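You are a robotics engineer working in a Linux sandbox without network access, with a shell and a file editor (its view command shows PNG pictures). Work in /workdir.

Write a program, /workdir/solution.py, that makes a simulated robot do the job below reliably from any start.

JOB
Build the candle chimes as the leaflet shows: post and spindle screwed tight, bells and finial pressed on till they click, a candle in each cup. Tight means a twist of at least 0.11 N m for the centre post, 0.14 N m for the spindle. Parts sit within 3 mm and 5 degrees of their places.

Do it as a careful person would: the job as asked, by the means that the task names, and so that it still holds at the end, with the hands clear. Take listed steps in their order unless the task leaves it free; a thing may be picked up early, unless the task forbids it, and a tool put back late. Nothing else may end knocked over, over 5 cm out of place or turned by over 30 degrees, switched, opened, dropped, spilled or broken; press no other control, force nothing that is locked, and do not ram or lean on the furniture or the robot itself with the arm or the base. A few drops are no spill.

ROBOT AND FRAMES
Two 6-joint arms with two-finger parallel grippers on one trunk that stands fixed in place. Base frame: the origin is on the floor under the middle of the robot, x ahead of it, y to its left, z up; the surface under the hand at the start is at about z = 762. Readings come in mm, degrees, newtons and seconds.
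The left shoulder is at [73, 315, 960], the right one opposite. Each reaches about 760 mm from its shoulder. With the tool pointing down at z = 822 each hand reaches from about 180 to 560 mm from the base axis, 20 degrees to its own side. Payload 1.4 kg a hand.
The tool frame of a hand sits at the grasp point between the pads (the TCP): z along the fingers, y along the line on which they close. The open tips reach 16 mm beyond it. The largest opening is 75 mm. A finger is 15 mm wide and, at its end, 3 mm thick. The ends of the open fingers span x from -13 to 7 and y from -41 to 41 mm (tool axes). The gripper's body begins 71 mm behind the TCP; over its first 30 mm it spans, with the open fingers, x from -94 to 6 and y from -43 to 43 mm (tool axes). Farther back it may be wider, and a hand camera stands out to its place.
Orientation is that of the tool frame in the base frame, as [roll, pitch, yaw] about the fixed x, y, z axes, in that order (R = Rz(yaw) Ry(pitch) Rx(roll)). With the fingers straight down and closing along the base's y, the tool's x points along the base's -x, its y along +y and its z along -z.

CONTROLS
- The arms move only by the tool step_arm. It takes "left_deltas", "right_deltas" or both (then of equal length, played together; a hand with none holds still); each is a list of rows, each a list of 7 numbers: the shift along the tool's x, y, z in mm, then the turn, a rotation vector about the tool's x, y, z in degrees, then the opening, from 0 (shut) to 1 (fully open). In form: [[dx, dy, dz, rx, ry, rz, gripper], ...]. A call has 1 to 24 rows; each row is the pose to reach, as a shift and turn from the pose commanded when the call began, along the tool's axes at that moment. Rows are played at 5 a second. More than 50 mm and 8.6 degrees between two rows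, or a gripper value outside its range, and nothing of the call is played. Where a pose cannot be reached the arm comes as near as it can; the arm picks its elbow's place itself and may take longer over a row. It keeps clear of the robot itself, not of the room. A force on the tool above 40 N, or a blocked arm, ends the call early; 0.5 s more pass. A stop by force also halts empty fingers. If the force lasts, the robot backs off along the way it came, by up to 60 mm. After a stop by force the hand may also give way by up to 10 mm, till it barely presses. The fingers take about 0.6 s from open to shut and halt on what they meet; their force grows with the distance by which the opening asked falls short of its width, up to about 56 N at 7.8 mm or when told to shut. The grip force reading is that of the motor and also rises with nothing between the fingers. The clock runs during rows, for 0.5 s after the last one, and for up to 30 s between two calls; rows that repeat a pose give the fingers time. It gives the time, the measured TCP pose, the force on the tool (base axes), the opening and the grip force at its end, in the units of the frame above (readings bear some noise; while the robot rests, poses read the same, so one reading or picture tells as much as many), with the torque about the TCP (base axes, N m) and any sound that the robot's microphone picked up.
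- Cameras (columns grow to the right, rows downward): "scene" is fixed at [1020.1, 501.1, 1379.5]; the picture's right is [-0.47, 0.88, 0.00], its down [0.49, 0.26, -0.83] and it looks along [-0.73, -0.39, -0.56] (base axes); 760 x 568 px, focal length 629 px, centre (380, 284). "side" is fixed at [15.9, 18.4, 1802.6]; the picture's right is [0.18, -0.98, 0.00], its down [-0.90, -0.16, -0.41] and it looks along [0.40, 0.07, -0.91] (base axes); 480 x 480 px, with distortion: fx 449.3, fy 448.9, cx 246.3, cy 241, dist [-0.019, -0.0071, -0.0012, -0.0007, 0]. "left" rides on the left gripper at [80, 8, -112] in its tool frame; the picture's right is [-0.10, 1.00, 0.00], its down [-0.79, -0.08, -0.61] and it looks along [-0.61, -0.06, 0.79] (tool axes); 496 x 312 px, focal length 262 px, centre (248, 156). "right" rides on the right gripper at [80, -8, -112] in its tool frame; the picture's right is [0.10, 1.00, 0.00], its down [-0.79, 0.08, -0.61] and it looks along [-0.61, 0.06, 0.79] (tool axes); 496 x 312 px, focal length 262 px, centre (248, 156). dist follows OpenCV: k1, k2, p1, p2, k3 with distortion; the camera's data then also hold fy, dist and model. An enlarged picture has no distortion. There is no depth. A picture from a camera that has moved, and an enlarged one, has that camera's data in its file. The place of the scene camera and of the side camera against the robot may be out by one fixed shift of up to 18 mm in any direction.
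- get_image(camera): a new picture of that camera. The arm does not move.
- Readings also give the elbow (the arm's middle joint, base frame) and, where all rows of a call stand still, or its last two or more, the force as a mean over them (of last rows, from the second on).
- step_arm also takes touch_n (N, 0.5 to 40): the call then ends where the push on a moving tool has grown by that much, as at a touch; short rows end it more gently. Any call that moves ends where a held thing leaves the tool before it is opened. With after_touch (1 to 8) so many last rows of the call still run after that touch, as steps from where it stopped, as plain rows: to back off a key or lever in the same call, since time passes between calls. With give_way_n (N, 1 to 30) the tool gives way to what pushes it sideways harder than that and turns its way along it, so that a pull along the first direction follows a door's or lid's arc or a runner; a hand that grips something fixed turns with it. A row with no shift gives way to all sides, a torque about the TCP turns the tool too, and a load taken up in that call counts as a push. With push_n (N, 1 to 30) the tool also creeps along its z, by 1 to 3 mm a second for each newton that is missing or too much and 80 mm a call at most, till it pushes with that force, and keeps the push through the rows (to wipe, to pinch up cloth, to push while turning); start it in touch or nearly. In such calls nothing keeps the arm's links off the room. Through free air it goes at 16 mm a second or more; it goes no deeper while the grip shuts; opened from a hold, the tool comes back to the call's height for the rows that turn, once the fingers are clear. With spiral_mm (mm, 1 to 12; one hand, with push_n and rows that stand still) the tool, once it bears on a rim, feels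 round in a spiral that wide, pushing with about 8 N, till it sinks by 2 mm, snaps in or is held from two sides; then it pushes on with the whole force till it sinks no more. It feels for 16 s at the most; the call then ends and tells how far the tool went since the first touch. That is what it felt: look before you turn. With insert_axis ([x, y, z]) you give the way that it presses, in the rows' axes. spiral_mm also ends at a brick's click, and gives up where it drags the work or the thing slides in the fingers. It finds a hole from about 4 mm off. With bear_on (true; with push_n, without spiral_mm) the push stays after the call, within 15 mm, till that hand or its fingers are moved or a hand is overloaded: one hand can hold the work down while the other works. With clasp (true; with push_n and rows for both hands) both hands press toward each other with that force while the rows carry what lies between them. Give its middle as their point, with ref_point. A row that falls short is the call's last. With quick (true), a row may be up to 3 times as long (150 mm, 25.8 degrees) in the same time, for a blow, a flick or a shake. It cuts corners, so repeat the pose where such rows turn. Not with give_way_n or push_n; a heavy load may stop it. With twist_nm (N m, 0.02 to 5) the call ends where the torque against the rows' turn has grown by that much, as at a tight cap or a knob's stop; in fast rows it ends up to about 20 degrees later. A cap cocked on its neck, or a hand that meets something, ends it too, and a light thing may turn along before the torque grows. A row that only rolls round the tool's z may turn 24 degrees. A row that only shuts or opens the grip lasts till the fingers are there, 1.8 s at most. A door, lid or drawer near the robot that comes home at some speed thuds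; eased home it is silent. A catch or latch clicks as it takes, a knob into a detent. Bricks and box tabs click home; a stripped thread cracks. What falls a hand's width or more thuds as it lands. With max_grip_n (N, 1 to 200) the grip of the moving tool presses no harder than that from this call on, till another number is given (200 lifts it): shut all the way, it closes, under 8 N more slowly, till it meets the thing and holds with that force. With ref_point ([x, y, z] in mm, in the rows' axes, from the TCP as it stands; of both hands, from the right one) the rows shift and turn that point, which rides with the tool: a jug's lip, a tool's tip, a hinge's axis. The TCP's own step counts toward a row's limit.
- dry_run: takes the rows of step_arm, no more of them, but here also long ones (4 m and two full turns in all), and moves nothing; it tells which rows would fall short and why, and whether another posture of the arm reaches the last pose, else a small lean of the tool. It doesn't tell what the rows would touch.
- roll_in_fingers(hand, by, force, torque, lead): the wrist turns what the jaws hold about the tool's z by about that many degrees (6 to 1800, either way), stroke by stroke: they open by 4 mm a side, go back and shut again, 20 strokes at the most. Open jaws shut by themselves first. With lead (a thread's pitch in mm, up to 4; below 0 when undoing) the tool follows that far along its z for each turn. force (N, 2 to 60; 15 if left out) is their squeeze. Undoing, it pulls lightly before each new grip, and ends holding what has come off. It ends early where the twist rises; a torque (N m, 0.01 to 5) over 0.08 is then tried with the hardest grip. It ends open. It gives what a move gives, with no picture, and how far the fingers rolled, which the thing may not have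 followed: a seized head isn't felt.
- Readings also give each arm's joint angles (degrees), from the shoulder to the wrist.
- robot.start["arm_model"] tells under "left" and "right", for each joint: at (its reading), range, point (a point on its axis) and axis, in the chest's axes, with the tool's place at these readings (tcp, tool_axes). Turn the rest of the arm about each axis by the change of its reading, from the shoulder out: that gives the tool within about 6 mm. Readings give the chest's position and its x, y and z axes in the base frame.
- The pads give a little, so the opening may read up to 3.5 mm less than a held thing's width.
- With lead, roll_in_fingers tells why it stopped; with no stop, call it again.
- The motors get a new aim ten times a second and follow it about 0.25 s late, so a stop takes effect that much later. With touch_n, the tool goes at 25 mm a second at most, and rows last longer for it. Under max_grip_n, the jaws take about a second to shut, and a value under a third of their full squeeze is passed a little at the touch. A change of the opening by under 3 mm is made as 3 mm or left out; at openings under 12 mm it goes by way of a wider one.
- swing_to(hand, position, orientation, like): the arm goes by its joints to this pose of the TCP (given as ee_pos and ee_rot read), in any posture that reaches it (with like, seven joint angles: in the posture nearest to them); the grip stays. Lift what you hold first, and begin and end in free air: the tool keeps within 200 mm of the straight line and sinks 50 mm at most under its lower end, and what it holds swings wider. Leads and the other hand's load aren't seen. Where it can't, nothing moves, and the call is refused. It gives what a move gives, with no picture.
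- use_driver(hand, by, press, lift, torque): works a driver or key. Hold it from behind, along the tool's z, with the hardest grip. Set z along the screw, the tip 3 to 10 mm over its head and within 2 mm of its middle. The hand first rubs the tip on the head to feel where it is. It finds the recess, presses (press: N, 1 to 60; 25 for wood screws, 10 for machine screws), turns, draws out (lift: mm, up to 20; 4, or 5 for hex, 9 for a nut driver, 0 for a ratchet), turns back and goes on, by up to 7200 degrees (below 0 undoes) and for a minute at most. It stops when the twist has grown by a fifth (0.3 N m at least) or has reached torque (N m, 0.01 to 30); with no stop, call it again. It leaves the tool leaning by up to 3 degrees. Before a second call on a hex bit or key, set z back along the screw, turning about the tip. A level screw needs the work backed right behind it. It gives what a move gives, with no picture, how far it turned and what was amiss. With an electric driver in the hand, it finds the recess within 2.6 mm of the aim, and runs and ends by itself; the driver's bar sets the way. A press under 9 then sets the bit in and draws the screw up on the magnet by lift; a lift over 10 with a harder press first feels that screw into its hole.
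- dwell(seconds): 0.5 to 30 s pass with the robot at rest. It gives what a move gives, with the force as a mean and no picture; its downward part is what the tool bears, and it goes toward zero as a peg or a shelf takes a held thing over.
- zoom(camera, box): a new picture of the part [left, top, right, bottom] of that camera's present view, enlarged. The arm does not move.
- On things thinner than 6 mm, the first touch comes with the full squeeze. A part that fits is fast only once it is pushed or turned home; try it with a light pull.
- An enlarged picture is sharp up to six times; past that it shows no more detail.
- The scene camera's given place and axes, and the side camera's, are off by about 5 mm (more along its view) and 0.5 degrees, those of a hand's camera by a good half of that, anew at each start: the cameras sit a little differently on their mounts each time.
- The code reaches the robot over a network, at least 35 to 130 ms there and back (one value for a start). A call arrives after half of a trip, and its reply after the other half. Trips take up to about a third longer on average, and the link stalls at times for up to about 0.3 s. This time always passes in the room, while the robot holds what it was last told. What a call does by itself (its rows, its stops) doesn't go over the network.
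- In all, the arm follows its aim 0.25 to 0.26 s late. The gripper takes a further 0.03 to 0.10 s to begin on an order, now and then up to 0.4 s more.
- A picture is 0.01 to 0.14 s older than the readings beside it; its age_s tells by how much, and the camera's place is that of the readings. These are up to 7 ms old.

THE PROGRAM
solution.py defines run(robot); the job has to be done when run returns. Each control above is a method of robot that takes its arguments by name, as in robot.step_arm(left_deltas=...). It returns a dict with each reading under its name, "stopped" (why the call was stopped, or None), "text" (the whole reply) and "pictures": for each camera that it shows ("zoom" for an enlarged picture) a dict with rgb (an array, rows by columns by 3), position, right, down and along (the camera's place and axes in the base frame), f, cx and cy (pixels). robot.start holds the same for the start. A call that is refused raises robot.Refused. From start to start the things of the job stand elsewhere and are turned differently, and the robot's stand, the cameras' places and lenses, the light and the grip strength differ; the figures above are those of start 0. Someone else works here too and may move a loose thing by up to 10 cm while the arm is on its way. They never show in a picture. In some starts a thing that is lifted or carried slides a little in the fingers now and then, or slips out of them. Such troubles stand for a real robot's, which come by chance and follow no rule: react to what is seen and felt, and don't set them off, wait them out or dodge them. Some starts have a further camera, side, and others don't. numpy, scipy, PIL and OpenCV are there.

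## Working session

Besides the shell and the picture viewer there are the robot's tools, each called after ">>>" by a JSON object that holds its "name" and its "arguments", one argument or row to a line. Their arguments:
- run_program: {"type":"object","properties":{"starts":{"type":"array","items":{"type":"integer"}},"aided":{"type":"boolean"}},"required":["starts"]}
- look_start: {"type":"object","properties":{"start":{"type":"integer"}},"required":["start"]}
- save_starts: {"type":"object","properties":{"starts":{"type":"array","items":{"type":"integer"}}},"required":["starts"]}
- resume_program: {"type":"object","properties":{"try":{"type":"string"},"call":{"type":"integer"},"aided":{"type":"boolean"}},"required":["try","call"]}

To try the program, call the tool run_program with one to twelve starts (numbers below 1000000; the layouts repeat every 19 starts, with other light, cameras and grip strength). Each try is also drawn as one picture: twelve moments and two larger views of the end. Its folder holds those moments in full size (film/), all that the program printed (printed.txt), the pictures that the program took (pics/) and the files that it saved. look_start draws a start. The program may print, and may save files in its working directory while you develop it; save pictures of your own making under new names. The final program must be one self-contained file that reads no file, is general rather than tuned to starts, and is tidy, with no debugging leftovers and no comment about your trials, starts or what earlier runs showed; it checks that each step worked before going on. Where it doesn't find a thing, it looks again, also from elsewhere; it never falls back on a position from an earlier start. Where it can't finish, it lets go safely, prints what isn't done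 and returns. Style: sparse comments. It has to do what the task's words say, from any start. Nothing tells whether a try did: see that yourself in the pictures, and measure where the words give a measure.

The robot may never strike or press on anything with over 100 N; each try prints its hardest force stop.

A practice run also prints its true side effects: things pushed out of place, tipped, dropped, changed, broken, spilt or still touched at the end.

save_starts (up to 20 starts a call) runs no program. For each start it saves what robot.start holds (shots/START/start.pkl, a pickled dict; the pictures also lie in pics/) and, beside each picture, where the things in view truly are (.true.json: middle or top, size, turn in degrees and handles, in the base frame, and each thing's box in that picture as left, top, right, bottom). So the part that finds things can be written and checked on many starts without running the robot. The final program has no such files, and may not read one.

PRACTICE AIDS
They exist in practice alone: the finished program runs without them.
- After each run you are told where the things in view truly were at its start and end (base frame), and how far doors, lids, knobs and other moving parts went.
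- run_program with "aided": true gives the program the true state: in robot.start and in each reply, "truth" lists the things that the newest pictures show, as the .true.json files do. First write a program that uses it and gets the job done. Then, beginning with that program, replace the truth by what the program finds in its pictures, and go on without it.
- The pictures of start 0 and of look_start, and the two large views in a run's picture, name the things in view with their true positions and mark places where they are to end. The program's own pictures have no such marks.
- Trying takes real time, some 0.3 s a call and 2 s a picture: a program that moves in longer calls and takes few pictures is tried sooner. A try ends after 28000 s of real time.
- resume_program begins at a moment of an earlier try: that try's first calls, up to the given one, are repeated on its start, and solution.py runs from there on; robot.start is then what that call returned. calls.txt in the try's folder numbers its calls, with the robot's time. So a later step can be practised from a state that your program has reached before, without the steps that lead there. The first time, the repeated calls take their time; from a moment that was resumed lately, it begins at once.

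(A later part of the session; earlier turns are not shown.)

```bash
cd /workdir && cat src/sight.py src/arm.py
```

```text
def tints(rgb):
    """How much each pixel looks like brass, like wax, and dark."""
    r, g, b = np.moveaxis(rgb.astype(np.float32), -1, 0)
    top = np.maximum(np.maximum(r, g), b)
    return np.stack([(np.minimum(r, g) - b) / (top + 25), (r - 1.25 * g + 0.25 * b) / (top + 25) * 0.6,
                     -np.log(top + 20) * 0.35], -1)


class View:
    """A picture, tied to the node of its camera (axes: right, down, along)."""

    def __init__(self, picture, camera):
        self.camera, self.rgb = camera, np.asarray(picture["rgb"])
        self.f, self.centre = float(picture["f"]), np.array([picture["cx"], picture["cy"]]) - 0.5
        self.size = np.array(self.rgb.shape[1::-1])
        soft = cv2.GaussianBlur(self.rgb.astype(np.float32), (0, 0), 0.7)
        self.colour = np.sqrt(soft + 8) * 8
        self.tint = tints(soft)

    def pixels(self, points):
        p = apply(inv(self.camera.world()), points)
        return p[..., :2] / np.maximum(p[..., 2:], 1.0) * self.f + self.centre, p[..., 2]

    def ray(self, uv):
        d = (np.asarray(uv, float) - self.centre) / self.f
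        return np.concatenate([d, np.ones_like(d[..., :1])], -1) @ self.camera.world()[:3, :3].T

    def eye(self):
        return self.camera.world()[:3, 3]

    def at_height(self, uv, z):
        d = self.ray(uv)
        return self.eye() + d * (z - self.eye()[2]) / np.minimum(d[..., 2:], -1e-6)

    def inside(self, uv, margin=0):
        return np.all((uv >= margin) & (uv <= self.size - 1 - margin), axis=-1)


def blocked(bodies, a, b, shrink=0.15):
    bits = np.zeros(len(a), int)
    for body in bodies:
        T = inv(body.world())
        bits |= body.shape.hits(apply(T, a), apply(T, b), shrink)
    return bits


class Trace:
    """The visible edge points of one body in one view, and the picture's edges across them."""

    def __init__(self, view, body, bodies, spacing=5.0, most=420):
        self.view, self.body = view, body
        T, eye = body.world(), view.eye()
        self.scale = view.f / max(np.linalg.norm(apply(T, body.shape.corners.mean(0)) - eye), 40.0)
        rows = body.shape.edges(apply(inv(T), eye), max(spacing / self.scale, 0.8))
        uv, depth = view.pixels(apply(T, rows[:, :3]))
        rows = rows[view.inside(uv, 3) & (depth > 30)]
        rows = rows[np.linspace(0, len(rows) - 1, min(len(rows), 3 * most)).astype(int)]
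        p = apply(T, rows[:, :3])
        back = (eye - p) / np.linalg.norm(eye - p, axis=1)[:, None]
        across = np.cross(back, rows[:, 3:6] @ T[:3, :3].T)
        steep = np.linalg.norm(across, axis=1)
        across /= np.maximum(steep, 1e-9)[:, None]
        outward = ((rows[:, 6:9] @ T[:3, :3].T) * across).sum(1)
        across *= np.where(outward < 0, -1, 1)[:, None]
        keep = steep > 0.15 * np.linalg.norm(rows[:, 3:6], axis=1)
        keep &= blocked(bodies, p + back * (0.8 + rows[:, 9:10]), eye - back * 24) == 0
        keep = np.flatnonzero(keep)
        keep = keep[np.linspace(0, len(keep) - 1, min(len(keep), most)).astype(int)]
        rows, p, back, across = rows[keep], p[keep], back[keep], across[keep]
        self.local, self.stuff = rows[:, :3], rows[:, 10].astype(int)
        beside = p + across * max(0.7, 3.0 / self.scale)
        behind = blocked(bodies, beside - back * 400, beside + back * 25)
        self.outer = np.any(rows[:, 6:9] != 0, axis=1) & ((behind >> self.stuff) & 1 == 0)
        self.uv = view.pixels(p)[0]
        along = view.pixels(p + np.cross(across, back) * 0.2)[0] - self.uv
        normal = along[:, ::-1] * [1, -1] / np.maximum(np.linalg.norm(along, axis=1), 1e-9)[:, None]
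        flip = (normal * (view.pixels(p + across * 0.2)[0] - self.uv)).sum(1) < 0
        self.normal = np.where(flip[:, None], -normal, normal)

    def scan(self, reach):
        """The strength of an edge of the expected kind at each offset along each normal."""
        steps = np.arange(-reach - 5, reach + 6, dtype=np.float32)
        side = self.normal[:, ::-1] * [1, -1]
        colour = tint = 0
        for s in (-1.3, 0.0, 1.3):
            at = ((self.uv + s * side)[:, None] + steps[None, :, None] * self.normal[:, None]).astype(np.float32)
            colour = colour + cv2.remap(self.view.colour, at, None, cv2.INTER_LINEAR, None, cv2.BORDER_REPLICATE) / 3
            tint = tint + cv2.remap(self.view.tint, at, None, cv2.INTER_LINEAR, None, cv2.BORDER_REPLICATE) / 3
        jump = np.linalg.norm(colour[:, 6:-4] - colour[:, 4:-6], axis=2)
        channel = np.select([self.stuff == WAX, self.stuff == DARK], [1, 2], 0)
        tint = np.take_along_axis(tint, channel[:, None, None], 2)[..., 0]
        drop = (tint[:, 1:-9] + tint[:, 3:-7] - tint[:, 7:-3] - tint[:, 9:-1]) / 2
        tinted = self.outer & (self.stuff != STEEL) & (self.stuff != PAPER)
        kind = np.where(tinted[:, None], 0.15 + 0.85 * np.clip(drop / 0.13, -0.15, 1), 0.6)
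        return jump, kind * jump / (jump + 7.0)

    def match(self, reach, count=4):
        jump, strength = self.scan(reach)
        left, mid, right = jump[:, :-2], jump[:, 1:-1], jump[:, 2:]
        peak = np.where((mid >= left) & (mid > right) & (mid > 2.2), strength[:, 1:-1], 0)
        steps = np.arange(1 - reach, reach)
        order = np.argsort(-peak * (1 - 0.5 * np.abs(steps) / reach), axis=1)[:, :count]
        fine = 0.5 * (left - right) / np.minimum(left - 2 * mid + right, -1e-6)
        self.found = steps[order] + np.take_along_axis(fine, order, 1).clip(-0.5, 0.5)
        self.strength = np.take_along_axis(peak, order, 1)

    def offsets(self):
        uv = self.view.pixels(apply(self.body.world(), self.local))[0]
        return self.found - ((uv - self.uv) * self.normal).sum(1)[:, None]

    def pull(self, sigma):
        gap = self.offsets()
        w = self.strength * np.exp(-0.5 * (gap / sigma) ** 2)
        sharp = w * self.strength
        return (sharp * gap).sum(1) / (sharp.sum(1) + 1e-9), w.sum(1) / (w.sum(1) + 0.12) * self.strength.max(1)

    def rates(self):
        """How the offsets change with a twist of the body."""
        p = apply(self.body.world(), self.local)
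        C = self.view.camera.world()
        c = apply(inv(C), p)
        g = np.c_[self.normal, -(self.normal * c[:, :2]).sum(1) / c[:, 2]] * (self.view.f / c[:, 2:])
        rate = g @ C[:3, :3].T
        return np.c_[rate, np.cross(p, rate)]

    def agreement(self):
        """For each point, how well the picture bears it out (0 to 1)."""
        tolerance = max(1.1, 0.35 * self.scale)
        best = np.where(self.outer & (self.stuff != STEEL) & (self.stuff != PAPER), 0.55, 0.25)
        return (np.exp(-0.5 * (self.offsets() / tolerance) ** 2) * np.minimum(self.strength / best[:, None], 1)).max(1)

    def support(self):
        w = np.where(self.outer, 1.0, 0.35)
        return float(self.agreement() @ w / w.sum())

    def evidence(self, sigma_mm):
        """Normal equations for the body's twist, allowing for blurred edges and a model that is slightly off."""
        sigma = max(1.0, sigma_mm * self.scale)
        offset, w = self.pull(sigma)
        w = w * min(1.0, 60 / len(w)) / (0.5 * sigma + 0.4) ** 2
        J = np.c_[self.rates(), self.outer]
        H, g = J.T @ (J * w[:, None]), J.T @ (w * offset)
        size = np.ptp(self.local, axis=0).max() + 5
        A = np.linalg.inv(at_frame(pose(apply(self.body.world(), self.local.mean(0)))))
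        slack = np.zeros((7, 7))
        slack[:6, :6], slack[6, 6] = A @ doubt(0.15, 18 / size) @ A.T, 0.3 + (0.15 * self.scale) ** 2
        K = np.linalg.inv(np.eye(7) + H @ slack)
        return (K @ H)[:6, :6], (K @ g)[:6]


def slide(belief, trace, cov):
    """Search for the shift in the picture that lays the edges best, and take it as a rough measurement."""
    view, body = trace.view, trace.body
    reach = int(np.clip(3.2 * np.sqrt(np.linalg.eigvalsh(cov)[1]), 6, 150))
    stride = max(1, reach // 24)
    grid = np.arange(-(reach // stride), reach // stride + 1) * stride
    shifts = np.stack(np.meshgrid(grid, grid), -1).reshape(-1, 2)
    span = int(reach * 1.42) + 1
    strength = maximum_filter1d(trace.scan(span)[1], 2 * max(stride, int(0.5 * trace.scale)) + 1, axis=1)
    w = np.where(trace.outer, 1.0, 0.35)
    score = strength[np.arange(len(w))[None], np.round(shifts @ trace.normal.T).astype(int) + span] @ w / w.sum()
    score -= 0.008 * ((shifts @ np.linalg.inv(cov + np.eye(2) * 4)) * shifts).sum(1)
    belief.measure(pixel_rates(belief, view, body, trace.local.mean(0)), shifts[score.argmax()],
                   np.full(2, stride + 0.8 * trace.scale))


def pixel_rates(belief, view, body, local):
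    p, C = apply(body.world(), local), view.camera.world()
    x, y, z = apply(inv(C), p)
    rate = np.array([[1, 0, -x / z], [0, 1, -y / z]]) * view.f / z @ C[:3, :3].T
    return np.c_[rate, np.cross(p, rate)] @ belief.relative(body, view.camera)


def register(belief, view, body, bodies):
    """Fit a body to a picture and update the belief. Gives the last trace, or None if too little is in view."""
    trace = Trace(view, body, bodies, most=220)
    if len(trace.uv) < 14:
        return None
    M = pixel_rates(belief, view, body, trace.local.mean(0))
    cov = M @ belief.P @ M.T
    if np.trace(cov) > (1.2 * trace.scale) ** 2:
        slide(belief, trace, cov)
    J = trace.rates() @ belief.relative(body, view.camera)
    reach = np.sqrt(np.percentile(((J @ belief.P) * J).sum(1), 90)) / trace.scale
    x = np.zeros(len(belief.P))
    for sigma in [s for s in (6.0, 3.5, 2.0, 1.2) if s < 1.5 * reach] + [0.7, 0.4, 0.25]:
        trace = Trace(view, body, bodies)
        if len(trace.uv) < 10:
            return None
        trace.match(int(np.clip(2.8 * sigma * trace.scale, 5, 70)))
        M = belief.relative(body, view.camera)
        PM = belief.P @ M.T
        for _ in range(3):
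            H, g = trace.evidence(sigma)
            gain = PM @ np.linalg.inv(np.eye(6) + H @ M @ PM)
            step = gain @ (g + H @ M @ x) - x
            belief.shift(step)
            x += step
    belief.P = belief.P - gain @ H @ PM.T
    belief.P = (belief.P + belief.P.T) / 2
    trace.surprise = float(np.sqrt(max(0.0, M @ x @ np.linalg.solve(M @ PM + np.eye(6) * 1e-12, M @ x))))
    return trace
class Linkage:
    """Six joints: a yaw, three parallel pitches, and a wrist yaw whose axis meets that of the roll."""

    def __init__(self, model):
        real = [0, 1, 3, 4, 5, 6]
        self.at, self.limits = np.radians(np.array(model["at"])[real]), np.radians(np.array(model["range"])[real])
        self.origin = np.array(model["point"][0], float)
        self.points = np.array(model["point"])[real] - self.origin
        self.axes = np.array([unit(a) for a in np.array(model["axis"])[real]])
        self.home = pose(np.array(model["tcp"]) - self.origin,
                         Rotation.from_matrix(np.array(model["tool_axes"]).T).as_matrix())
        self.wrist = self.points[5] + self.axes[5] * ((self.points[4] - self.points[5]) @ self.axes[5])

    def frames(self, q):
        """How each link has moved from its place in the model."""
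        T, out = np.eye(4), []
        for point, axis, turn in zip(self.points, self.axes, q - self.at):
            R = rot(axis * turn)
            T = T @ pose(point - R @ point, R)
            out.append(T)
        return out

    def hinges(self, frames):
        return (np.array([F[:3, :3] @ a for F, a in zip(frames, self.axes)]),
                np.array([apply(F, p) for F, p in zip(frames, self.points)]))

    def forward(self, q):
        return self.frames(q)[-1] @ self.home

    def inverse(self, T):
        q = self.closed_form(T)
        return None if q is None else self.closed_form(shifted(T, T[:3, 3] - self.forward(q)[:3, 3]))

    def closed_form(self, T):
        p, a = self.points, self.axes
        D = T @ inv(self.home)
        yaw = angle_about(a[0], p[1], apply(D, self.wrist))
        D = pose(R=rot(-a[0] * yaw)) @ D
        roll_axis = D[:3, :3] @ a[5]
        wrist_axis = unit(np.cross(a[1], roll_axis)) * np.sign(np.cross(a[1], a[5]) @ a[4])
        pitch = angle_about(a[1], a[4], wrist_axis)
        aim = apply(D, self.wrist) + rot(a[1] * pitch) @ (p[3] - self.wrist) - p[1]
        upper, fore = p[2] - p[1], p[3] - p[2]
        cos = (aim @ aim - upper @ upper - fore @ fore) / (2 * np.linalg.norm(upper) * np.linalg.norm(fore))
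        if abs(cos) > 1:
            return None
        bent = angle_about(a[1], upper, fore)
        elbow = np.sign(bent) * np.arccos(cos) - bent
        shoulder = angle_about(a[1], upper + rot(a[1] * elbow) @ fore, aim)
        swing = angle_about(wrist_axis, rot(a[1] * pitch) @ a[5], roll_axis)
        rest = (rot(a[1] * pitch) @ rot(a[4] * swing)).T @ D[:3, :3]
        turns = np.array([yaw, shoulder, elbow, pitch - shoulder - elbow, swing, angle_about(a[5], a[4], rest @ a[4])])
        return wrap(self.at + turns, 2 * np.pi)

    def slack(self, q):
        """Degrees left to the nearest joint limit, or to a stretched elbow or wrist."""
        limits = np.degrees(self.limits)
        low = np.maximum(limits[:, 0], [-150, -80, 14, -90, 22, -120])
        high = np.minimum(limits[:, 1], [150, 120, 168, 90, 158, 120])
        return float(np.minimum(np.degrees(q) - low, high - np.degrees(q)).min())


class Joints(Node):
    """The tool's pose by the joint readings; its six errors are those of the joints."""

    def __init__(self, linkage, parent):
        super().__init__(np.eye(4), parent)
        self.linkage, self.offsets, self.q = linkage, np.zeros(6), linkage.at
        self.nudge(np.zeros(6))

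    def nudge(self, x):
        self.offsets = self.offsets + x
        self.links = self.linkage.frames(self.q + self.offsets)
        self.T = self.links[-1] @ self.linkage.home

    def twists(self):
        axes, points = self.linkage.hinges([self.parent.world() @ F for F in self.links])
        return np.vstack([np.cross(points, axes).T, axes.T])


def picture_pose(picture):
    axes = np.c_[picture["right"], picture["down"], picture["along"]]
    return pose(picture["position"], Rotation.from_matrix(axes).as_matrix())


class Arm:
    STROKE = 75.0
    PLAY = doubt(1.3, 0.45)
    STIFFNESS = np.array([80, 80, 80, 10, 10, 10]) * 1000.0
    MOST_LAG = np.radians(9.5)
    FRICTION = np.radians([0.1, 0.3, 0.35, 0.45, 0.2, 0.15])

    def __init__(self, side, start, belief):
        self.name, self.belief, self.grip = side, belief, 1.0
        self.held, self.held_at, self.refused = None, None, []
        self.sign = 1 if side == "left" else -1
        self.linkage = Linkage(start["arm_model"][side])
        self.mount = pose(self.linkage.origin + start["chest position"])
        self.shoulder = belief.add(Node(self.mount), doubt(2.5, 0.7))
        self.joints = belief.add(Joints(self.linkage, self.shoulder), np.diag(np.radians([2, 2, 2.5, 3, 3, 3]) ** 2))
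        self.hand = belief.add(Node(np.eye(4), self.joints, make_palm(8 * self.sign), side + " hand"), self.PLAY)
        self.fingers = [Node(np.eye(4), self.hand, make_finger(s), "finger") for s in (1, -1)]
        self.jaw_points = np.vstack([f.shape.cloud + [0, s * self.STROKE / 2, 0] for f, s in zip(self.fingers, (1, -1))])
        p, a = self.linkage.points, self.linkage.axes
        motor = p[4] + unit(p[4] - self.linkage.wrist) * 25
        self.links = {k: Node(np.eye(4), self.shoulder, make_link(start, end, a[1], width), "link")
                      for k, start, end, width in ((1, p[1], p[2], 42), (2, p[2], p[3], 46), (3, self.linkage.wrist, motor, 38))}
        self.read(start)
        self.aimed, self.lead = self.q, np.zeros(6)
        belief.fade(self.hand, 0.0, self.PLAY)
        self.camera = belief.add(Node(inv(self.reading) @ picture_pose(start["pictures"][side]), self.hand, name=side),
                                 doubt(2.7, 0.35))

    def read(self, reply):
        name = self.name
        self.reading = pose(reply[name + "_ee_pos"], Rotation.from_euler("xyz", reply[name + "_ee_rot"], degrees=True).as_matrix())
        self.opening, self.force = reply[name + "_opening"], np.array(reply[name + "_contact_force"], float)
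        self.torque, self.squeeze = np.array(reply[name + "_wrist_torque"], float), reply[name + "_gripper_force"]
        q = self.linkage.inverse(inv(self.mount) @ self.reading)
        if q is None:
            q = np.radians(np.delete(reply[name + "_joint angles"], 2))
        travel = np.degrees(np.abs(q - self.joints.q))
        self.joints.q = q
        self.joints.nudge(np.zeros(6))
        if travel.max() > 0.15:
            keep = float(np.exp(-0.02 - travel.sum() / 150))
            self.hand.T = blend(np.eye(4), self.hand.T, keep)
            self.belief.fade(self.hand, keep, self.PLAY)
            self.belief.P[self.joints.slot, self.joints.slot] += np.diag(np.radians(0.25) ** 2 * travel / 60)
        for finger, s in zip(self.fingers, (1, -1)):
            finger.T = pose([0, s * self.opening / 2, 0])
        for k, link in self.links.items():
            link.T = self.joints.links[k]

    @property
    def q(self):
        return self.joints.q

    def bodies(self):
        return [self.hand, *self.fingers, *self.links.values()]

    def tool(self, q=None):
        """Where the tool truly is, or would be at the readings q."""
        if q is None:
            return self.hand.world()
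        return self.shoulder.T @ self.linkage.forward(q + self.joints.offsets) @ self.hand.T

    def solve(self, T, slack=0.0):
        q = self.linkage.inverse(inv(self.shoulder.T) @ T @ inv(self.hand.T))
        if q is None or self.linkage.slack(q - self.joints.offsets) < slack:
            return None
        return q - self.joints.offsets

    def frames(self, q):
        return [self.shoulder.T @ F for F in self.linkage.frames(q + self.joints.offsets)]

    def bend(self, q, point):
        """How far the soft joints must be aimed past q for each newton that they push straight down at this point."""
        axes, points = self.linkage.hinges(self.frames(q))
        return np.cross(axes, points - point)[:, 2] / self.STIFFNESS

    def most_push(self, q, point):
        return float(self.MOST_LAG / np.abs(self.bend(q, point)).max())

    def own_room(self, q):
        """The robot keeps its hand, counted as wide open, a good way off its stand and its upper arm."""
        frames = [self.mount @ F for F in self.linkage.frames(q)]
        T = frames[-1] @ self.linkage.home
        jaws, (shoulder, elbow) = apply(T, self.jaw_points), apply(frames[1], self.linkage.points[1:3])
        hand = apply(T, [(88, 8 * self.sign, -123), (-45, 0, -80), (-45, 0, -170), (0, 0, -10)])
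        along = np.clip((hand - shoulder) @ (elbow - shoulder) / np.sum((elbow - shoulder) ** 2), 0, 1)
        rooms = np.linalg.norm(hand - shoulder - np.outer(along, elbow - shoulder), axis=1) - [62, 115, 120, 78]
        core = STAND - [(0, 0, 18), (17, 0, 0)]
        return min(*rooms, np.linalg.norm(jaws - np.clip(jaws, *core), axis=1).min() - 10,
                   np.linalg.norm(hand[0] - np.clip(hand[0], *core)) - 32)

    def clearance(self, q, opening, cloud, load=None, floor=0.0):
        """The least distance from the arm, and from a load (a shape and its pose in the hand), to the cloud or table."""
        frames = self.frames(q)
        T = frames[-1] @ self.linkage.home @ self.hand.T
        solids = [(finger.shape, T @ pose([0, s * opening / 2, 0])) for finger, s in zip(self.fingers, (1, -1))]
        solids += [(self.hand.shape, T), (self.links[3].shape, frames[3]), (self.links[2].shape, frames[2])]
        if load:
            solids.append((load[0], T @ load[1]))
        rooms = [min(shape.distance(apply(inv(F), cloud)), apply(F, shape.corners)[:, 2].min() - TABLE - floor)
                 for shape, F in solids]
        return min(self.own_room(q), *rooms)
```

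```bash
cd /workdir && cat src/cell.py
```

```text
class Trouble(Exception):
    pass


class Slipped(Trouble):
    pass


class Cell:
    """The robot, what is believed about the table, and moving and looking among it."""

    def __init__(self, robot):
        self.robot, self.belief, self.shapes = robot, Belief(), make_shapes()
        self.random = np.random.default_rng(0)
        self.arms = [Arm(side, robot.start, self.belief) for side in ("left", "right")]
        self.cameras = {arm.name: arm.camera for arm in self.arms}
        self.frames = {}
        for name, picture in robot.start["pictures"].items():
            if name not in self.cameras:
                self.cameras[name] = self.belief.add(Node(picture_pose(picture), name=name), doubt(10, 0.6))
            self.frames[name] = View(picture, self.cameras[name])
        self.fixed = [name for name in self.cameras if name not in ("left", "right")]
        self.stand = Node(np.eye(4), None, Shape(20).box(*STAND, DARK, False)
                          .box((-40, -40, 858), (40, 40, 1500), DARK, False), "stand")
        self.things, self.sounds, self.floor = [], [], 0.0

    def other(self, arm):
        return self.arms[1 - self.arms.index(arm)]

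    def bodies(self):
        return self.things + [self.stand] + [body for arm in self.arms for body in arm.bodies()]

    def cloud(self, arm, without=(), alone=False):
        bodies = self.things + [self.stand] + ([] if alone else self.other(arm).bodies())
        return np.vstack([apply(b.world(), b.shape.cloud) for b in bodies if b is not arm.held and b not in without])

    def call(self, name, **arguments):
        try:
            reply = getattr(self.robot, name)(**{k: v for k, v in arguments.items() if v is not None})
        except self.robot.Refused as refusal:
            raise Trouble(f"{name} was refused: {refusal}")
        if "heard" in reply:
            self.sounds.append(str(reply["heard"]))
        if "left_ee_pos" in reply:
            for arm in self.arms:
                arm.read(reply)
        return reply

    def rows(self, arm, aims):
        here = inv(arm.linkage.forward(arm.aimed))
        steps = [here @ arm.linkage.forward(q) for q in aims]
        return [[*map(float, T[:3, 3]), *map(float, np.degrees(rotvec(T[:3, :3]))), arm.grip] for T in steps]

    def command(self, arm, aims, **options):
        """Aim the motors at these joint angles, a row each. Gives why the arm stopped short, or None."""
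        path = [arm.aimed]
        for q in aims:
            count = int(max(np.divide(gap(arm.linkage.forward(path[-1]), arm.linkage.forward(q)), (46, 8.2))) * 1.01) + 1
            path += list(np.linspace(path[-1], q, count + 1)[1:])
        path = path[1:]
        while path:
            rows = list(itertools.takewhile(lambda row: np.linalg.norm(row[3:6]) < 170, self.rows(arm, path[:24])))
            reply = self.call("step_arm", **{arm.name + "_deltas": rows}, **options)
            arm.aimed, path = path[len(rows) - 1], path[len(rows):]
            stop = reply["stopped"] or ("out of reach" if "out of reach" in reply["text"] else None)
            if stop:
                if "now the measured one" not in stop:
                    self.anchor(arm, reply)
                arm.aimed, arm.lead = arm.q, np.zeros(6)
            if arm.held and (abs(arm.opening - arm.held_at) > 2.5 or "left the tool" in (stop or "")):
                raise Slipped(f"the {arm.held.name} has slipped")
            if stop:
                return stop
        return None

    def anchor(self, arm, reply):
        """Make the commanded pose the measured one."""
        position, orientation, like = ([float(v) for v in reply[arm.name + key]] for key in ("_ee_pos", "_ee_rot", "_joint angles"))
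        with contextlib.suppress(Trouble):
            self.call("swing_to", hand=arm.name, position=position, orientation=orientation, like=like)

    def allowed(self, arm, q):
        """Whether the robot would take this posture, which it doesn't too near its own body."""
        rows = self.rows(arm, np.linspace(arm.aimed, q, 7)[1:])
        short = re.search(r"fall short: ([^(]*)\(([^;]*)", self.call("dry_run", **{arm.name + "_deltas": rows})["text"])
        return not short or str(len(rows)) not in short.group(1) or "at its end" in short.group(2)

    def play(self, arm, path, rest=1, push=None, **options):
        """Go through these joint readings, aiming past them by what friction holds back and by a push (newtons, point)."""
        far = np.clip(np.abs(np.degrees(path[-1] - arm.q)) / 3, 0, 1)
        lead = (1 - far) * arm.lead + far * arm.FRICTION * np.sign(path[-1] - ([arm.q] + path)[-min(len(path), 5) - 1])
        old = arm.aimed - arm.q
        leads = [lead + (push[0] * arm.bend(q, push[1]) if push else 0) for q in path]
        aims = [q + old + (leads[k] - old) * min(1, (k + 1) / min(len(path), 3)) for k, q in enumerate(path)]
        stop = self.command(arm, aims + aims[-1:] * rest, **options)
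        if not stop and not push:
            arm.lead = np.clip((lead + arm.aimed - arm.q) / 2, -0.016, 0.016)
        return stop

    def straight(self, arm, A, B, step=30.0, turn=7.0, slack=0.0):
        """Joint readings along a straight line of the tool, or None if it leaves the arm's reach."""
        distance, angle = gap(A, B)
        count = int(max(distance / step, angle / turn)) + 1
        path = [arm.solve(blend(A, B, (k + 1) / count), slack) for k in range(count)]
        return None if any(q is None for q in path) else path

    def line(self, arm, T, step=30.0, turn=7.0, **options):
        path = self.straight(arm, arm.tool(), T, step, turn, slack=-4.0)
        if path is None:
            raise Trouble("out of reach")
        return self.play(arm, path, **options)

    def settle(self, arm, T, within=0.8, tries=4):
        for _ in range(tries):
            distance, angle = gap(arm.tool(), T)
            if distance < within and angle < 0.7 * within:
                break
            if self.line(arm, T, step=8, touch_n=18 if distance > 6 else None):
                break

    def jaws(self, arm, width, rest=1, **options):
        arm.grip = float(np.clip(width / Arm.STROKE, 0, 1))
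        self.command(arm, [arm.aimed] * rest, **options)

    def load(self, arm):
        if arm.held is None:
            return None
        low, high = arm.held.shape.corners.min(0), arm.held.shape.corners.max(0)
        return Shape(99).box(low, high, DARK, False), arm.held.T

    def between(self, arm, a, b, step):
        """Readings from a to b, so close that no part of the hand goes much farther than step between them."""
        distance = np.abs(b - a) @ [420, 420, 380, 240, 170, 110]
        count = int(0.75 * distance / step) + 1
        return [a + (b - a) * (k + 1) / count for k in range(count)]

    def route(self, arm, goal, margin):
        """Corners of a way in joint space that keeps the margin, or what its ends allow of it."""
        cloud, load, start = self.cloud(arm), self.load(arm), arm.q
        ends = [(arm.tool(q), arm.clearance(q, arm.opening, cloud, load, self.floor)) for q in (start, goal)]

        def free(q):
            T = arm.tool(q)
            need = min(margin, *(room - 1.5 + 0.12 * max(0.0, sum(gap(T, end)) - 15) for end, room in ends))
            return arm.clearance(q, arm.opening, cloud, load, self.floor) >= need

        def clear(a, b):
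            path = self.between(arm, a, b, 14)
            return all(free(path[k]) for k in self.random.permutation(len(path)))

        if clear(start, goal):
            return [start, goal]
        trees = [[(start, None)], [(goal, None)]]
        spread = np.radians([18, 18, 22, 30, 12, 25])
        for attempt in range(700):
            grown, far = trees[attempt % 2], trees[1 - attempt % 2]
            seed = grown[self.random.integers(len(grown))][0]
            if attempt < 12 or self.random.random() < 0.3:
                q = arm.solve(shifted(arm.tool(seed), self.random.normal([-10, 0, 55], [25, 25, 30])), 4)
            else:
                q = seed + (far[0][0] - seed) * self.random.random() * 0.6 + self.random.normal(0, spread) * self.random.random()
            if q is None or arm.linkage.slack(q) < 4 or not free(q):
                continue
            near = min(grown, key=lambda n: np.abs(n[0] - q).sum())
            if not clear(near[0], q):
                continue
            grown.append((q, near))
            for link in sorted(far, key=lambda n: np.abs(n[0] - q).sum())[:2]:
                if clear(q, link[0]):
                    corners = (ancestors(grown[-1])[::-1] + ancestors(link))[::1 if grown is trees[0] else -1]
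                    k = 0
                    while k < len(corners) - 2:
                        if clear(corners[k], corners[k + 2]):
                            del corners[k + 1]
                        else:
                            k += 1
                    return corners
        return None

    def travel(self, arm, T, margin=24.0):
        goal = arm.solve(T, -4)
        if goal is None:
            raise Trouble("out of reach")
        corners = self.route(arm, goal, margin) or self.route(arm, goal, margin / 2)
        if corners is None:
            raise Trouble("no free way")
        path = []
        for a, b in zip(corners[:-1], corners[1:]):
            fine = self.between(arm, a, b, 3)
            poses, last = [arm.linkage.forward(q) for q in fine], arm.linkage.forward(a)
            for k, q in enumerate(fine):
                ease = min(1.0, 0.45 + min(k, len(fine) - k) / 35)
                if k == len(fine) - 1 or max(np.divide(gap(last, poses[k + 1]), (42, 7.8))) > ease:
                    path.append(q)
                    last = poses[k]
        if self.play(arm, path):
            raise Trouble("the arm was stopped on its way")

    def rise(self, arm, height):
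        """Go straight up by this much, or as far of it as the arm reaches."""
        for part in (1, 0.75, 0.5, 0.25):
            path = self.straight(arm, arm.tool(), shifted(arm.tool(), UP * height * part), 10, slack=-4.0)
            if path:
                return self.play(arm, path)
        return "out of reach"

    def over(self, arm, T, height):
        """The pose raised by this height, and leaning away from the shoulder if the arm needs that to reach it."""
        above = shifted(T, UP * height)
        axis = unit(np.cross(T[:3, 3] - arm.mount[:3, 3], UP))
        leaning = [turned_about(above, above[:3, 3], axis * np.radians(lean)) for lean in range(0, 30, 4)]
        return next((P for P in leaning if arm.solve(P, 3) is not None), above)

    def back_off(self, arm):
        """Go up till the hand is clear of everything."""
        for _ in range(4):
            if arm.clearance(arm.q, arm.opening, self.cloud(arm), self.load(arm)) > 28:
                break
            self.line(arm, self.over(arm, arm.tool(), 28), step=10)

    def park(self, arm):
        T = pose([250, 470 * arm.sign, 985], tool_rot(40 * arm.sign, 10))
        if gap(arm.tool(), T)[0] > 60:
            self.travel(arm, T)

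    def shoot(self, camera, bodies=None, margin=8.0):
        """A picture, enlarged to these bodies with a margin in mm; None if they are out of view."""
        frame = self.frames[camera]
        if bodies is None:
            return View(self.call("get_image", camera=camera)["pictures"][camera], frame.camera)
        uv, depth = frame.pixels(np.vstack([apply(b.world(), b.shape.corners) for b in bodies]))
        if depth.min() < 20 or frame.inside(uv).mean() < 0.2:
            return None
        M = pixel_rates(self.belief, frame, bodies[0], bodies[0].shape.corners.mean(0))
        pad = margin * frame.f / depth.mean() + 2.5 * np.sqrt(np.diag(M @ self.belief.P @ M.T))
        low, high = np.maximum(uv.min(0) - pad, 0), np.minimum(uv.max(0) + pad, frame.size)
        half = frame.size * np.clip(((high - low) / frame.size).max(), 1 / 6, 1) / 2
        middle = np.clip((low + high) / 2, half, frame.size - half)
        box = [*map(float, middle - half), *map(float, middle + half)]
        return View(self.call("zoom", camera=camera, box=box)["pictures"]["zoom"], frame.camera)

    def seen_share(self, camera, body):
        """The share of the body's surface that nothing else hides from the camera."""
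        frame = self.frames[camera]
        points = apply(body.world(), body.shape.cloud[::len(body.shape.cloud) // 60 + 1])
        uv, depth = frame.pixels(points)
        back = (frame.eye() - points) / np.linalg.norm(frame.eye() - points, axis=1)[:, None]
        hidden = blocked([b for b in self.bodies() if b is not body], points + back, frame.eye() - back * 24)
        return float(np.mean(frame.inside(uv, 4) & (depth > 30) & (hidden == 0)))

    def match(self, view, body, least=0.45):
        """Fit a body to a picture, and keep the result only if the picture bears it out. Gives its support."""
        saved = self.belief.save()
        trace = register(self.belief, view, body, self.bodies())
        if trace is None or trace.support() < least or trace.surprise > 6.5:
            self.belief.restore(saved)
            return None if trace is None else 0.0
        return trace.support()

    def follow(self, view, body):
        """Match a body, allowing that it may have slid in the fingers or on the table."""
        before, hand = self.belief.save(), next((arm for arm in self.arms if arm.held is body), None)
        firm = self.match(view, body, 0.33 if hand else 0.45)
        if firm is None or firm > 0.72:
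            return firm
        after = self.belief.save()
        self.belief.restore(before)
        if hand:
            self.belief.loosen(body, doubt([4, 0.2, 4], [1, 8, 2]), hand.tool() @ pose(PAD))
        else:
            root = body.chain()[-1]
            centred = np.hypot(*(body.middle() - root.middle())[:2]) < 10
            self.belief.loosen(root, doubt([7, 7, 0], 0))
            self.belief.loosen(body if centred else root, doubt(0, [0, 0, 6]), pose(root.middle()))
        slid = self.match(view, body, max(0.5, firm + 0.1))
        if not slid:
            self.belief.restore(after)
        return slid or firm

    def look(self, camera, bodies, also=()):
        """Measure the bodies, and others that happen to be in the picture. Gives the support of each."""
        view = self.shoot(camera, bodies)
        if view is None:
            return [None] * len(bodies)
        for arm in self.arms:
            if arm.name == camera:
                for finger in arm.fingers:
                    self.match(view, finger, 0.6)
        others = [body for body in also if body not in bodies and body.name not in ("leaflet", "rack")]
        asked, others = (sorted(group, key=lambda body: -len(body.shape.cloud)) for group in (bodies, others))
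        before, fits = self.belief.save(), []
        # What is fitted first may settle on a wrong edge and so spoil the rest.
        for order in (asked + others, others + asked):
            self.belief.restore(before)
            support = {body: self.follow(view, body) if body in asked else self.match(view, body, 0.55) for body in order}
            fits.append((sum(filter(None, support.values())), support, self.belief.save()))
            if not others or 0.0 not in support.values():
                break
        _, support, state = max(fits, key=lambda fit: fit[0])
        self.belief.restore(state)
        return [support[body] for body in bodies]

    def second_look(self, bodies):
        """Measure the bodies with the fixed camera that sees them best."""
        shares = {camera: min(self.seen_share(camera, body) for body in bodies) for camera in self.fixed}
        camera = max(shares, key=shares.get)
        return self.look(camera, bodies) if shares[camera] > 0.2 else [None] * len(bodies)

    def watch(self, arm, bodies, also=()):
        """The better support of each body from two cameras; None for one that neither has in view."""
        pairs = zip(self.look(arm.name, bodies, also), self.second_look(bodies))
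        return [max((s for s in pair if s is not None), default=None) for pair in pairs]


def ancestors(node):
    return [node[0]] + (ancestors(node[1]) if node[1] else [])
```

```bash
cd /workdir && cat src/find.py
```

```text
Rest = collections.namedtuple("Rest", "tilt period step toward", defaults=[0])
UPRIGHT = Rest(0, 360, 360)
RESTS = dict(base=[UPRIGHT], rack=[Rest(0, 180, 7.5)], post=[UPRIGHT, Rest(91, 360, 8)],
             wheel=[Rest(0, 40, 10), Rest(45, 360, 10, 180), Rest(59, 360, 10, 90)],
             arm=[Rest(0, 180, 7.5), Rest(90, 360, 7.5, 90)],
             spindle=[Rest(90, 360, 10), UPRIGHT], finial=[Rest(95, 360, 15), UPRIGHT],
             bell=[UPRIGHT, Rest(110, 360, 24)], candle=[Rest(90, 360, 8), UPRIGHT])
CORES = dict(base=9, rack=26, wheel=60, post=83, arm=6, spindle=8, finial=15, bell=12, candle=50)
SPINS = dict(base=range(0, 90, 15), post=(0, 15, 30), wheel=(0, 40, 80))
SLOTS = (-67.5, -22.5, 22.5, 67.5)
TALLEST = 145.0
NORMALS = [level(22.5 * k)[:2] for k in range(16)]


class Missing(Trouble):
    pass


def within_reach(points):
    return (points[..., 0] > 150) & (points[..., 0] < 760) & (np.abs(points[..., 1]) < 620)


class Chart:
    """A picture made ready for a search: its edges by kind and direction, and where the robot hides the table."""

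    def __init__(self, view, screens, arm):
        self.live, self.view, self.arm, self.q = view, copy.copy(view), arm, arm and arm.q
        self.refresh()
        self.grid = np.stack(np.meshgrid(*(np.arange(n, dtype=np.float32) for n in view.size)), -1)
        coarse = self.grid[2::4, 2::4]
        rays = view.ray(coarse.reshape(-1, 2))
        hidden = blocked(screens, view.eye() + rays * 24, view.eye() + rays * 1500, -3) > 0
        self.hidden = cv2.resize(hidden.reshape(coarse.shape[:2]).astype(np.uint8), view.size, interpolation=cv2.INTER_NEAREST) > 0
        jumps = np.array([np.linalg.norm(self.step(view.colour, n), axis=2) for n in NORMALS])
        strongest = jumps.max(0) + 1e-3
        self.plain = [np.uint8(255 * jump / (jump + 7) * (jump / strongest) ** 3) for jump in jumps]
        self.edges, self.widened = {}, {}

    def refresh(self):
        """Place the camera where it stood for this picture, by all that has been learnt since."""
        T = self.live.camera.T
        self.view.camera = Node(self.arm.tool(self.q) @ T if self.arm else T)

    def step(self, image, n):
        inner, outer = (cv2.remap(image, self.grid + np.float32(s * n), None, cv2.INTER_LINEAR, None, cv2.BORDER_REPLICATE)
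                        for s in (-1, 1))
        return inner - outer

    def widen(self, kind, radius):
        """The edges around brass, wax or anything, by direction, made thicker by this many pixels."""
        if kind not in self.edges:
            shares = (0.8 if kind == 2 else 0.1 + 0.9 * np.clip(self.step(self.view.tint[..., kind], 2.5 * n) / 0.13, 0, 1)
                      for n in NORMALS)
            self.edges[kind] = [np.uint8(plain * share) for plain, share in zip(self.plain, shares)]
        if (kind, radius) not in self.widened:
            self.widened = dict(list(self.widened.items())[-2:])
            self.widened[kind, radius] = np.array([cv2.dilate(e, np.ones((2 * radius + 1,) * 2)) for e in self.edges[kind]])
        return self.widened[kind, radius]

    def score(self, points, across, stuff, shifts, tolerance):
        """How well an outline lies on the picture's edges at each shift; what is out of view counts little."""
        view = self.view
        if not len(points):
            return np.zeros(len(shifts))
        uv, depth = view.pixels(points + shifts[:, None])
        normal = view.pixels(points + across + shifts.mean(0))[0] - view.pixels(points + shifts.mean(0))[0]
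        direction = np.round(np.arctan2(normal[:, 1], normal[:, 0]) * 8 / np.pi).astype(int) % 16
        radius = int(np.clip(round(tolerance * view.f / max(np.median(depth), 100)), 1, 7))
        u, v = np.moveaxis(np.clip(np.round(uv), 0, view.size - 1).astype(int), -1, 0)
        kinds = np.select([(stuff == BRASS) | (stuff == WOOD), stuff == WAX], [0, 1], 2)
        strength = np.zeros(u.shape)
        for kind in np.unique(kinds):
            k = kinds == kind
            strength[:, k] = self.widen(kind, radius)[direction[k], v[:, k], u[:, k]] / 255
        return np.where(view.inside(uv, 3) & (depth > 30) & ~self.hidden[v, u], strength, 0.2).mean(1)

    def spots(self, name, known):
        """Pixels of this part's colour that no known thing accounts for."""
        tint = self.view.tint
        if name == "bell":
            dark = np.uint8(np.clip((tint[..., 2] + 2.1) * 200, 0, 255))
            mask = (dark > cv2.medianBlur(dark, 41) + 12.0) & (tint[..., 0] < 0.16) & (tint[..., 1] < 0.2)
        else:
            mask = tint[..., 1] > 0.2 if name == "candle" else tint[..., 0] > 0.16
        stride = 3 if name in ("base", "rack") else 2
        mask = (cv2.dilate(mask.astype(np.uint8), np.ones((5, 5), np.uint8)) > 0) & ~self.hidden
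        uv = self.grid[::stride, ::stride][mask[::stride, ::stride]]
        ground = self.view.at_height(uv, TABLE + 5)
        uv, ground = (a[np.linalg.norm(ground - self.view.eye(), axis=1) < 2000] for a in (uv, ground))
        return uv[blocked(known, np.broadcast_to(self.view.eye(), ground.shape), ground, -2) == 0]

    def guesses(self, family, known, rests, bed):
        """Scores and poses, best first, in which the first body, with those that it carries, may lie on the bed or table."""
        body, found = family[0], []
        uv, core = self.spots(body.name, [thing for thing in known if thing is not bed]), UP * CORES[body.name]
        for rest in rests:
            R = rot(level(rest.toward + 90) * np.radians(rest.tilt))
            height = TABLE + (CORES[bed.name] if bed else 0) - ((body.shape.corners - core) @ R.T)[:, 2].min()
            places = self.view.at_height(uv, height)
            places = places[np.linalg.norm(places - bed.middle(), axis=1) < 120 if bed else within_reach(places)]
            tiles = np.unique(np.round(places[:, :2] / 130), axis=0, return_inverse=True)[1].ravel()
            for tile, yaw in itertools.product(np.unique(tiles), np.arange(0, rest.period, rest.step)):
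                here = places[tiles == tile]
                body.T = pose(here.mean(0), yaw_rot(yaw) @ R) @ pose(-core)
                points, across, stuff = outline(family, self.view.eye())
                scores = self.score(points, across, np.where(stuff == BRASS, STEEL, stuff) if bed else stuff,
                                    here - here.mean(0), 1.5 + np.ptp(body.shape.corners) / 90)
                found.append((float(scores.max()), shifted(body.T, here[scores.argmax()] - here.mean(0))))
        return sorted(found, key=lambda guess: -guess[0])


def outline(family, eye):
    """Points on the outer outline of these bodies, the outward direction there, and their stuff."""
    parts = []
    for body in family:
        T = body.world()
        rows = body.shape.edges(apply(inv(T), eye), np.ptp(body.shape.corners) / 22)
        parts.append(np.c_[apply(T, rows[:, :3]), rows[:, 3:6] @ T[:3, :3].T, rows[:, 6:9] @ T[:3, :3].T, rows[:, 10]])
    rows = np.vstack(parts)
    rows = rows[np.any(rows[:, 6:9] != 0, axis=1)]
    p = rows[:, :3]
    back = (eye - p) / np.linalg.norm(eye - p, axis=1)[:, None]
    across = np.cross(back, rows[:, 3:6])
    across *= (np.sign((across * rows[:, 6:9]).sum(1)) / np.maximum(np.linalg.norm(across, axis=1), 1e-9))[:, None]
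    keep = np.flatnonzero(blocked(family, p + 1.5 * across - 300 * back, p + 1.5 * across + 300 * back) == 0)
    keep = keep[np.linspace(0, len(keep) - 1, min(len(keep), 110)).astype(int)]
    return p[keep], across[keep], rows[keep, 9].astype(int)


def leaflet_pose(charts):
    """The pose at which the rim of the leaflet's card lies best on the edges of all these pictures."""
    corners = np.array([(-210, -96, 0), (210, -96, 0), (210, 54, 265), (-210, 54, 265)], float)
    sides = list(zip(corners, np.roll(corners, -1, axis=0)))
    rim = np.vstack([np.linspace(a, b, 20)[1:-1] for a, b in sides])
    across = np.repeat([unit((a + b) / 2 - corners.mean(0)) for a, b in sides], 18, axis=0)
    best = (0.0, np.array([700.0, 0.0, TABLE]), -90.0)
    for step, counts, turns in ((12, (20, 32), np.arange(-40, 41, 4)), (4, (4, 4), np.arange(-4, 5))):
        _, middle, heading_so_far = best
        shifts = np.array(list(itertools.product(*(range(-n, n + 1) for n in counts), [0]))) * step
        options = []
        for yaw in heading_so_far + turns:
            R = yaw_rot(yaw)
            scores = np.mean([chart.score(rim @ R.T + middle, across @ R.T, np.full(len(rim), PAPER), shifts, 0.4 * step + 2)
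                              for chart in charts], axis=0)
            options.append((float(scores.max()), middle + shifts[scores.argmax()], yaw))
        best = max(options, key=lambda option: option[0])
    return pose(best[1], yaw_rot(best[2]))


class Finder(Cell):
    """Finds the parts on the table."""

    def __init__(self, robot):
        super().__init__(robot)
        names = ["base", "leaflet", "rack", "wheel", "post", "arm", "spindle", "finial"] + ["bell"] * 2 + ["candle"] * 4
        self.parts = [self.belief.add(Node(np.eye(4), None, self.shapes[name], name), doubt(1, 1)) for name in names]
        self.base, self.leaflet, self.rack = self.parts[:3]
        self.area = []
        for candle, x in zip(self.named("candle"), SLOTS):
            self.belief.put(candle, pose([x, 0, 6]), doubt([0.8, 0.8, 0.4], [1, 1, 1]), self.rack)

    def named(self, name):
        return [part for part in self.parts if part.name == name]

    def family(self, part):
        return [part] + [other for other in self.parts if part in other.chain()[1:]]

    def missing(self):
        return [part for part in self.parts if part not in self.things and part.parent is None and part is not self.leaflet]

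    def forget(self, part):
        self.things = [thing for thing in self.things if part not in thing.chain()]

    def chart(self, camera):
        arm = next((arm for arm in self.arms if arm.name == camera), None)
        return Chart(self.shoot(camera), [body for body in self.bodies() if body not in self.things], arm)

    def propped(self, part):
        """Whether the part may have fallen onto the base or the rack, wholly or with one end."""
        beds = [apply(bed.world(), bed.shape.cloud) for bed in (self.base, self.rack) if bed in self.things and self.area]
        if not beds or part in (self.base, self.rack):
            return False
        return cKDTree(np.vstack(beds)[:, :2]).query(apply(part.world(), part.shape.cloud)[:, :2])[0].min() < 4

    def suppose(self, part, T, view):
        """Put the part where a picture suggests, sure of its place in that picture alone."""
        self.belief.put(part, T, doubt([30, 30, 0.5], [2, 2, 7]) if tilt(T) > 20 else doubt([30, 30, 0.15], [0.15, 0.15, 6]))
        if self.propped(part):
            self.belief.loosen(part, doubt([0, 0, 4], [6, 6, 0]), pose(part.middle()))
        core = UP * CORES[part.name]
        scale = view.f / np.linalg.norm(apply(T, core) - view.eye())
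        self.belief.measure(pixel_rates(self.belief, view, part, core), np.zeros(2), np.full(2, 2 * scale + 1))

    def stands_apart(self, view, part):
        """Whether most of what lies around the part in the picture is bare table."""
        points, across, _ = outline([part], view.eye())
        uv = view.pixels(points + 5 * across)[0]
        rays = view.ray(uv)
        others = [body for body in self.bodies() if body is not part]
        free = view.inside(uv) & (blocked(others, view.eye() + 24 * rays, view.at_height(uv, TABLE + 1), -2) == 0)
        tint = view.tint[uv[free, 1].astype(int), uv[free, 0].astype(int)]
        return np.all(tint < [0.05, 0.2, -1.45], axis=1).sum() > 0.6 * max(free.sum(), len(uv) / 2)

    def fit_family(self, view, part):
        on_table = apply(part.world(), part.shape.corners)[:, 2].min() < TABLE + 4
        supports = [self.match(view, body, 0.35) for body in self.family(part)]
        if part is self.rack and len(supports) > 1:
            return min(support or 0.0 for support in supports[1:])
        if part.name in ("spindle", "finial", "bell", "candle") and on_table and not self.stands_apart(view, part):
            return 0.0
        return supports[0] or 0.0

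    def confirm(self, chart, part, poses, least):
        """Try these poses on an enlarged picture and keep the best, if the picture bears it out."""
        before, camera, share = self.belief.save(), chart.live.camera.name, 0.45 if self.things else 0.8
        self.things += self.family(part)
        self.suppose(part, poses[0], chart.live)
        view = self.shoot(camera, self.family(part)) if self.seen_share(camera, part) > share else None
        best = (least, None)
        for T in poses if view else []:
            self.belief.restore(before)
            self.suppose(part, T, chart.live)
            support = self.fit_family(view, part)
            if support > best[0]:
                best = (support, self.belief.save())
        self.belief.restore(best[1] or before)
        if best[1] is None:
            self.forget(part)
        return best[1] is not None

    def detect(self, chart, part, least, fallen=False, bed=None):
        chart.refresh()
        guesses = chart.guesses(self.family(part), self.things, RESTS[part.name][:None if fallen else 1], bed)
        core = UP * CORES[part.name]
        for _ in range(3):
            if not guesses or guesses[0][0] < least - 0.18:
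                return False
            top, first = guesses[0]
            near = [np.linalg.norm(apply(T, core) - apply(first, core)) < 30 for _, T in guesses]
            poses = []
            for score, T in itertools.compress(guesses, near):
                if score > 0.75 * top and len(poses) < 3 and all(gap(T, other)[1] > 35 for other in poses):
                    poses.append(T)
            poses = [P for T in poses for P in spun(T, SPINS.get(part.name, [0]) if tilt(T) < 20 else [0])]
            if self.confirm(chart, part, poses, least):
                return True
            guesses = [guess for guess, close in zip(guesses, near) if not close]
        return False

    def spin_to_fit(self, view, body, marks, most):
        """Turn the body about its axis, by so much at most, till these marks lie on the picture. Tells whether they do."""
        before, best = self.belief.save(), (0.4, None)
        for twist in sorted(range(-most, most + 1, 8), key=abs):
            self.belief.restore(before)
            body.T = body.T @ pose(R=yaw_rot(twist))
            self.belief.loosen(body, doubt(0, [0, 0, 3]))
            support = np.mean([self.match(view, mark) or 0.0 for mark in marks])
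            if support > best[0]:
                best = (support, self.belief.save())
            if support > 0.7:
                break
        self.belief.restore(best[1] or before)
        return best[1] is not None

    def azimuth(self, arm, point):
        return heading(point - arm.mount[:3, 3])

    def visit(self, arm, point, yaw, pitch):
        """Point the hand's camera at this point from a safe height, as near to that yaw and pitch as can be."""
        cloud, load = self.cloud(arm, alone=True), self.load(arm)
        for share, more, distance in itertools.product((1, 0.5), (0, 15, 30), (310, 360, 420)):
            R = tool_rot(self.azimuth(arm, point) + yaw * share, pitch + more)
            T = pose(point - R @ (arm.camera.T[:3, 3] + distance * unit([-0.36, 0, 1])), R)
            q = arm.solve(T, 5)
            if q is not None and arm.clearance(q, arm.opening, cloud, load, self.floor) > 35:
                with contextlib.suppress(Trouble):
                    self.park(self.other(arm))
                    self.travel(arm, T, 30)
                    return True
        return False

    def scan(self, camera, least, fallen, bed=None):
        chart = self.chart(camera)
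        for thing in self.things:
            if thing.name in ("base", "wheel", "post", "arm"):
                self.match(chart.live, thing, 0.6)
        for part in self.missing():
            self.detect(chart, part, least, fallen, bed)

    def search(self, near, fallen):
        """Look for what is missing with the fixed cameras, then with those on the hands, at last on the base and rack."""
        spots = [np.array([x, y, TABLE]) for x in (250, 410, 560) for y in (-300, -110, 90, 290, 480)]
        spots.sort(key=lambda spot: np.linalg.norm(spot - near) + 400 * ((spot[1] > 0) != (near[1] > 0)) * (not fallen))
        for least, yaw in ((0.68, 0), (0.58, 45)):
            for place in self.fixed + spots:
                if not self.missing():
                    return
                if isinstance(place, str):
                    self.scan(place, least, fallen)
                    continue
                arm = self.arms[int(place[1] < 0)]
                if self.visit(arm, place, yaw * arm.sign, 0):
                    self.scan(arm.name, least, fallen)
            for arm in self.arms:
                self.park(arm)
        for yaw, bed, arm in itertools.product((0, 50, -50), (self.base, self.rack), self.arms):
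            if fallen and self.missing() and bed in self.things and self.visit(arm, bed.middle(), yaw, 10):
                self.scan(arm.name, 0.62, fallen, bed)
        if self.missing():
            raise Missing("it can't find the " + " or the ".join(part.name for part in self.missing()))

    def sweep(self, turn):
        """Find everything, and learn how the arms and cameras truly stand against it. Between the things there is surely table."""
        charts, self.floor = [], TALLEST

        def take(camera):
            charts.append(self.chart(camera))
            if self.base not in self.things:
                self.detect(charts[-1], self.base, 0.7)
            elif self.seen_share(camera, self.base) > 0.8:
                self.match(charts[-1].live, self.base, 0.6)

        def place_leaflet():
            for chart in charts:
                chart.refresh()
            self.leaflet.T = leaflet_pose(charts)

        for arm in self.arms:
            self.park(arm)
        for camera in self.fixed[::-1]:
            take(camera)
        for arm in self.arms:
            for x, y, z, pitch in ((230, 130, 990, -4), (250, 90, 1000, 20), (285, 90, 990, 48)):
                self.travel(arm, pose([x, y * arm.sign, z], tool_rot((turn - 15) * arm.sign, pitch)))
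                take(arm.name)
            self.park(arm)
        place_leaflet()
        self.things.append(self.leaflet)
        for arm in self.arms:
            if self.base in self.things and self.visit(arm, self.base.middle(), turn, 10):
                take(arm.name)
        for arm in self.arms:
            self.park(arm)
        self.search(np.array([400, 200, TABLE]), turn != 0)
        self.floor, supports = 0.0, []
        for arm in self.arms:
            for yaw, pitch in ((0, 25), (-55, 5), (55, 5)):
                if self.visit(arm, self.base.middle(), yaw, pitch):
                    supports += self.look(arm.name, [self.base], self.things)
        if sum(support is not None and support > 0.6 for support in supports) <= len(supports) / 2:
            raise Missing("its cameras disagree about the base")
        place_leaflet()
        middles = np.array([thing.middle() for thing in self.things])
        self.area = list(itertools.product(np.arange(max(240, middles[:, 0].min() - 5), 520, 35),
                                           np.arange(middles[:, 1].min(), middles[:, 1].max(), 35)))

    def survey(self):
        """Sweep the table, and if that doesn't add up, begin anew with other views."""
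        fresh = self.belief.save()
        for turn in (0, 18):
            with contextlib.suppress(Trouble):
                return self.sweep(turn)
            self.belief.restore(fresh)
            self.things = []
            self.call("dwell", seconds=0.5)
        return self.sweep(-18)
```

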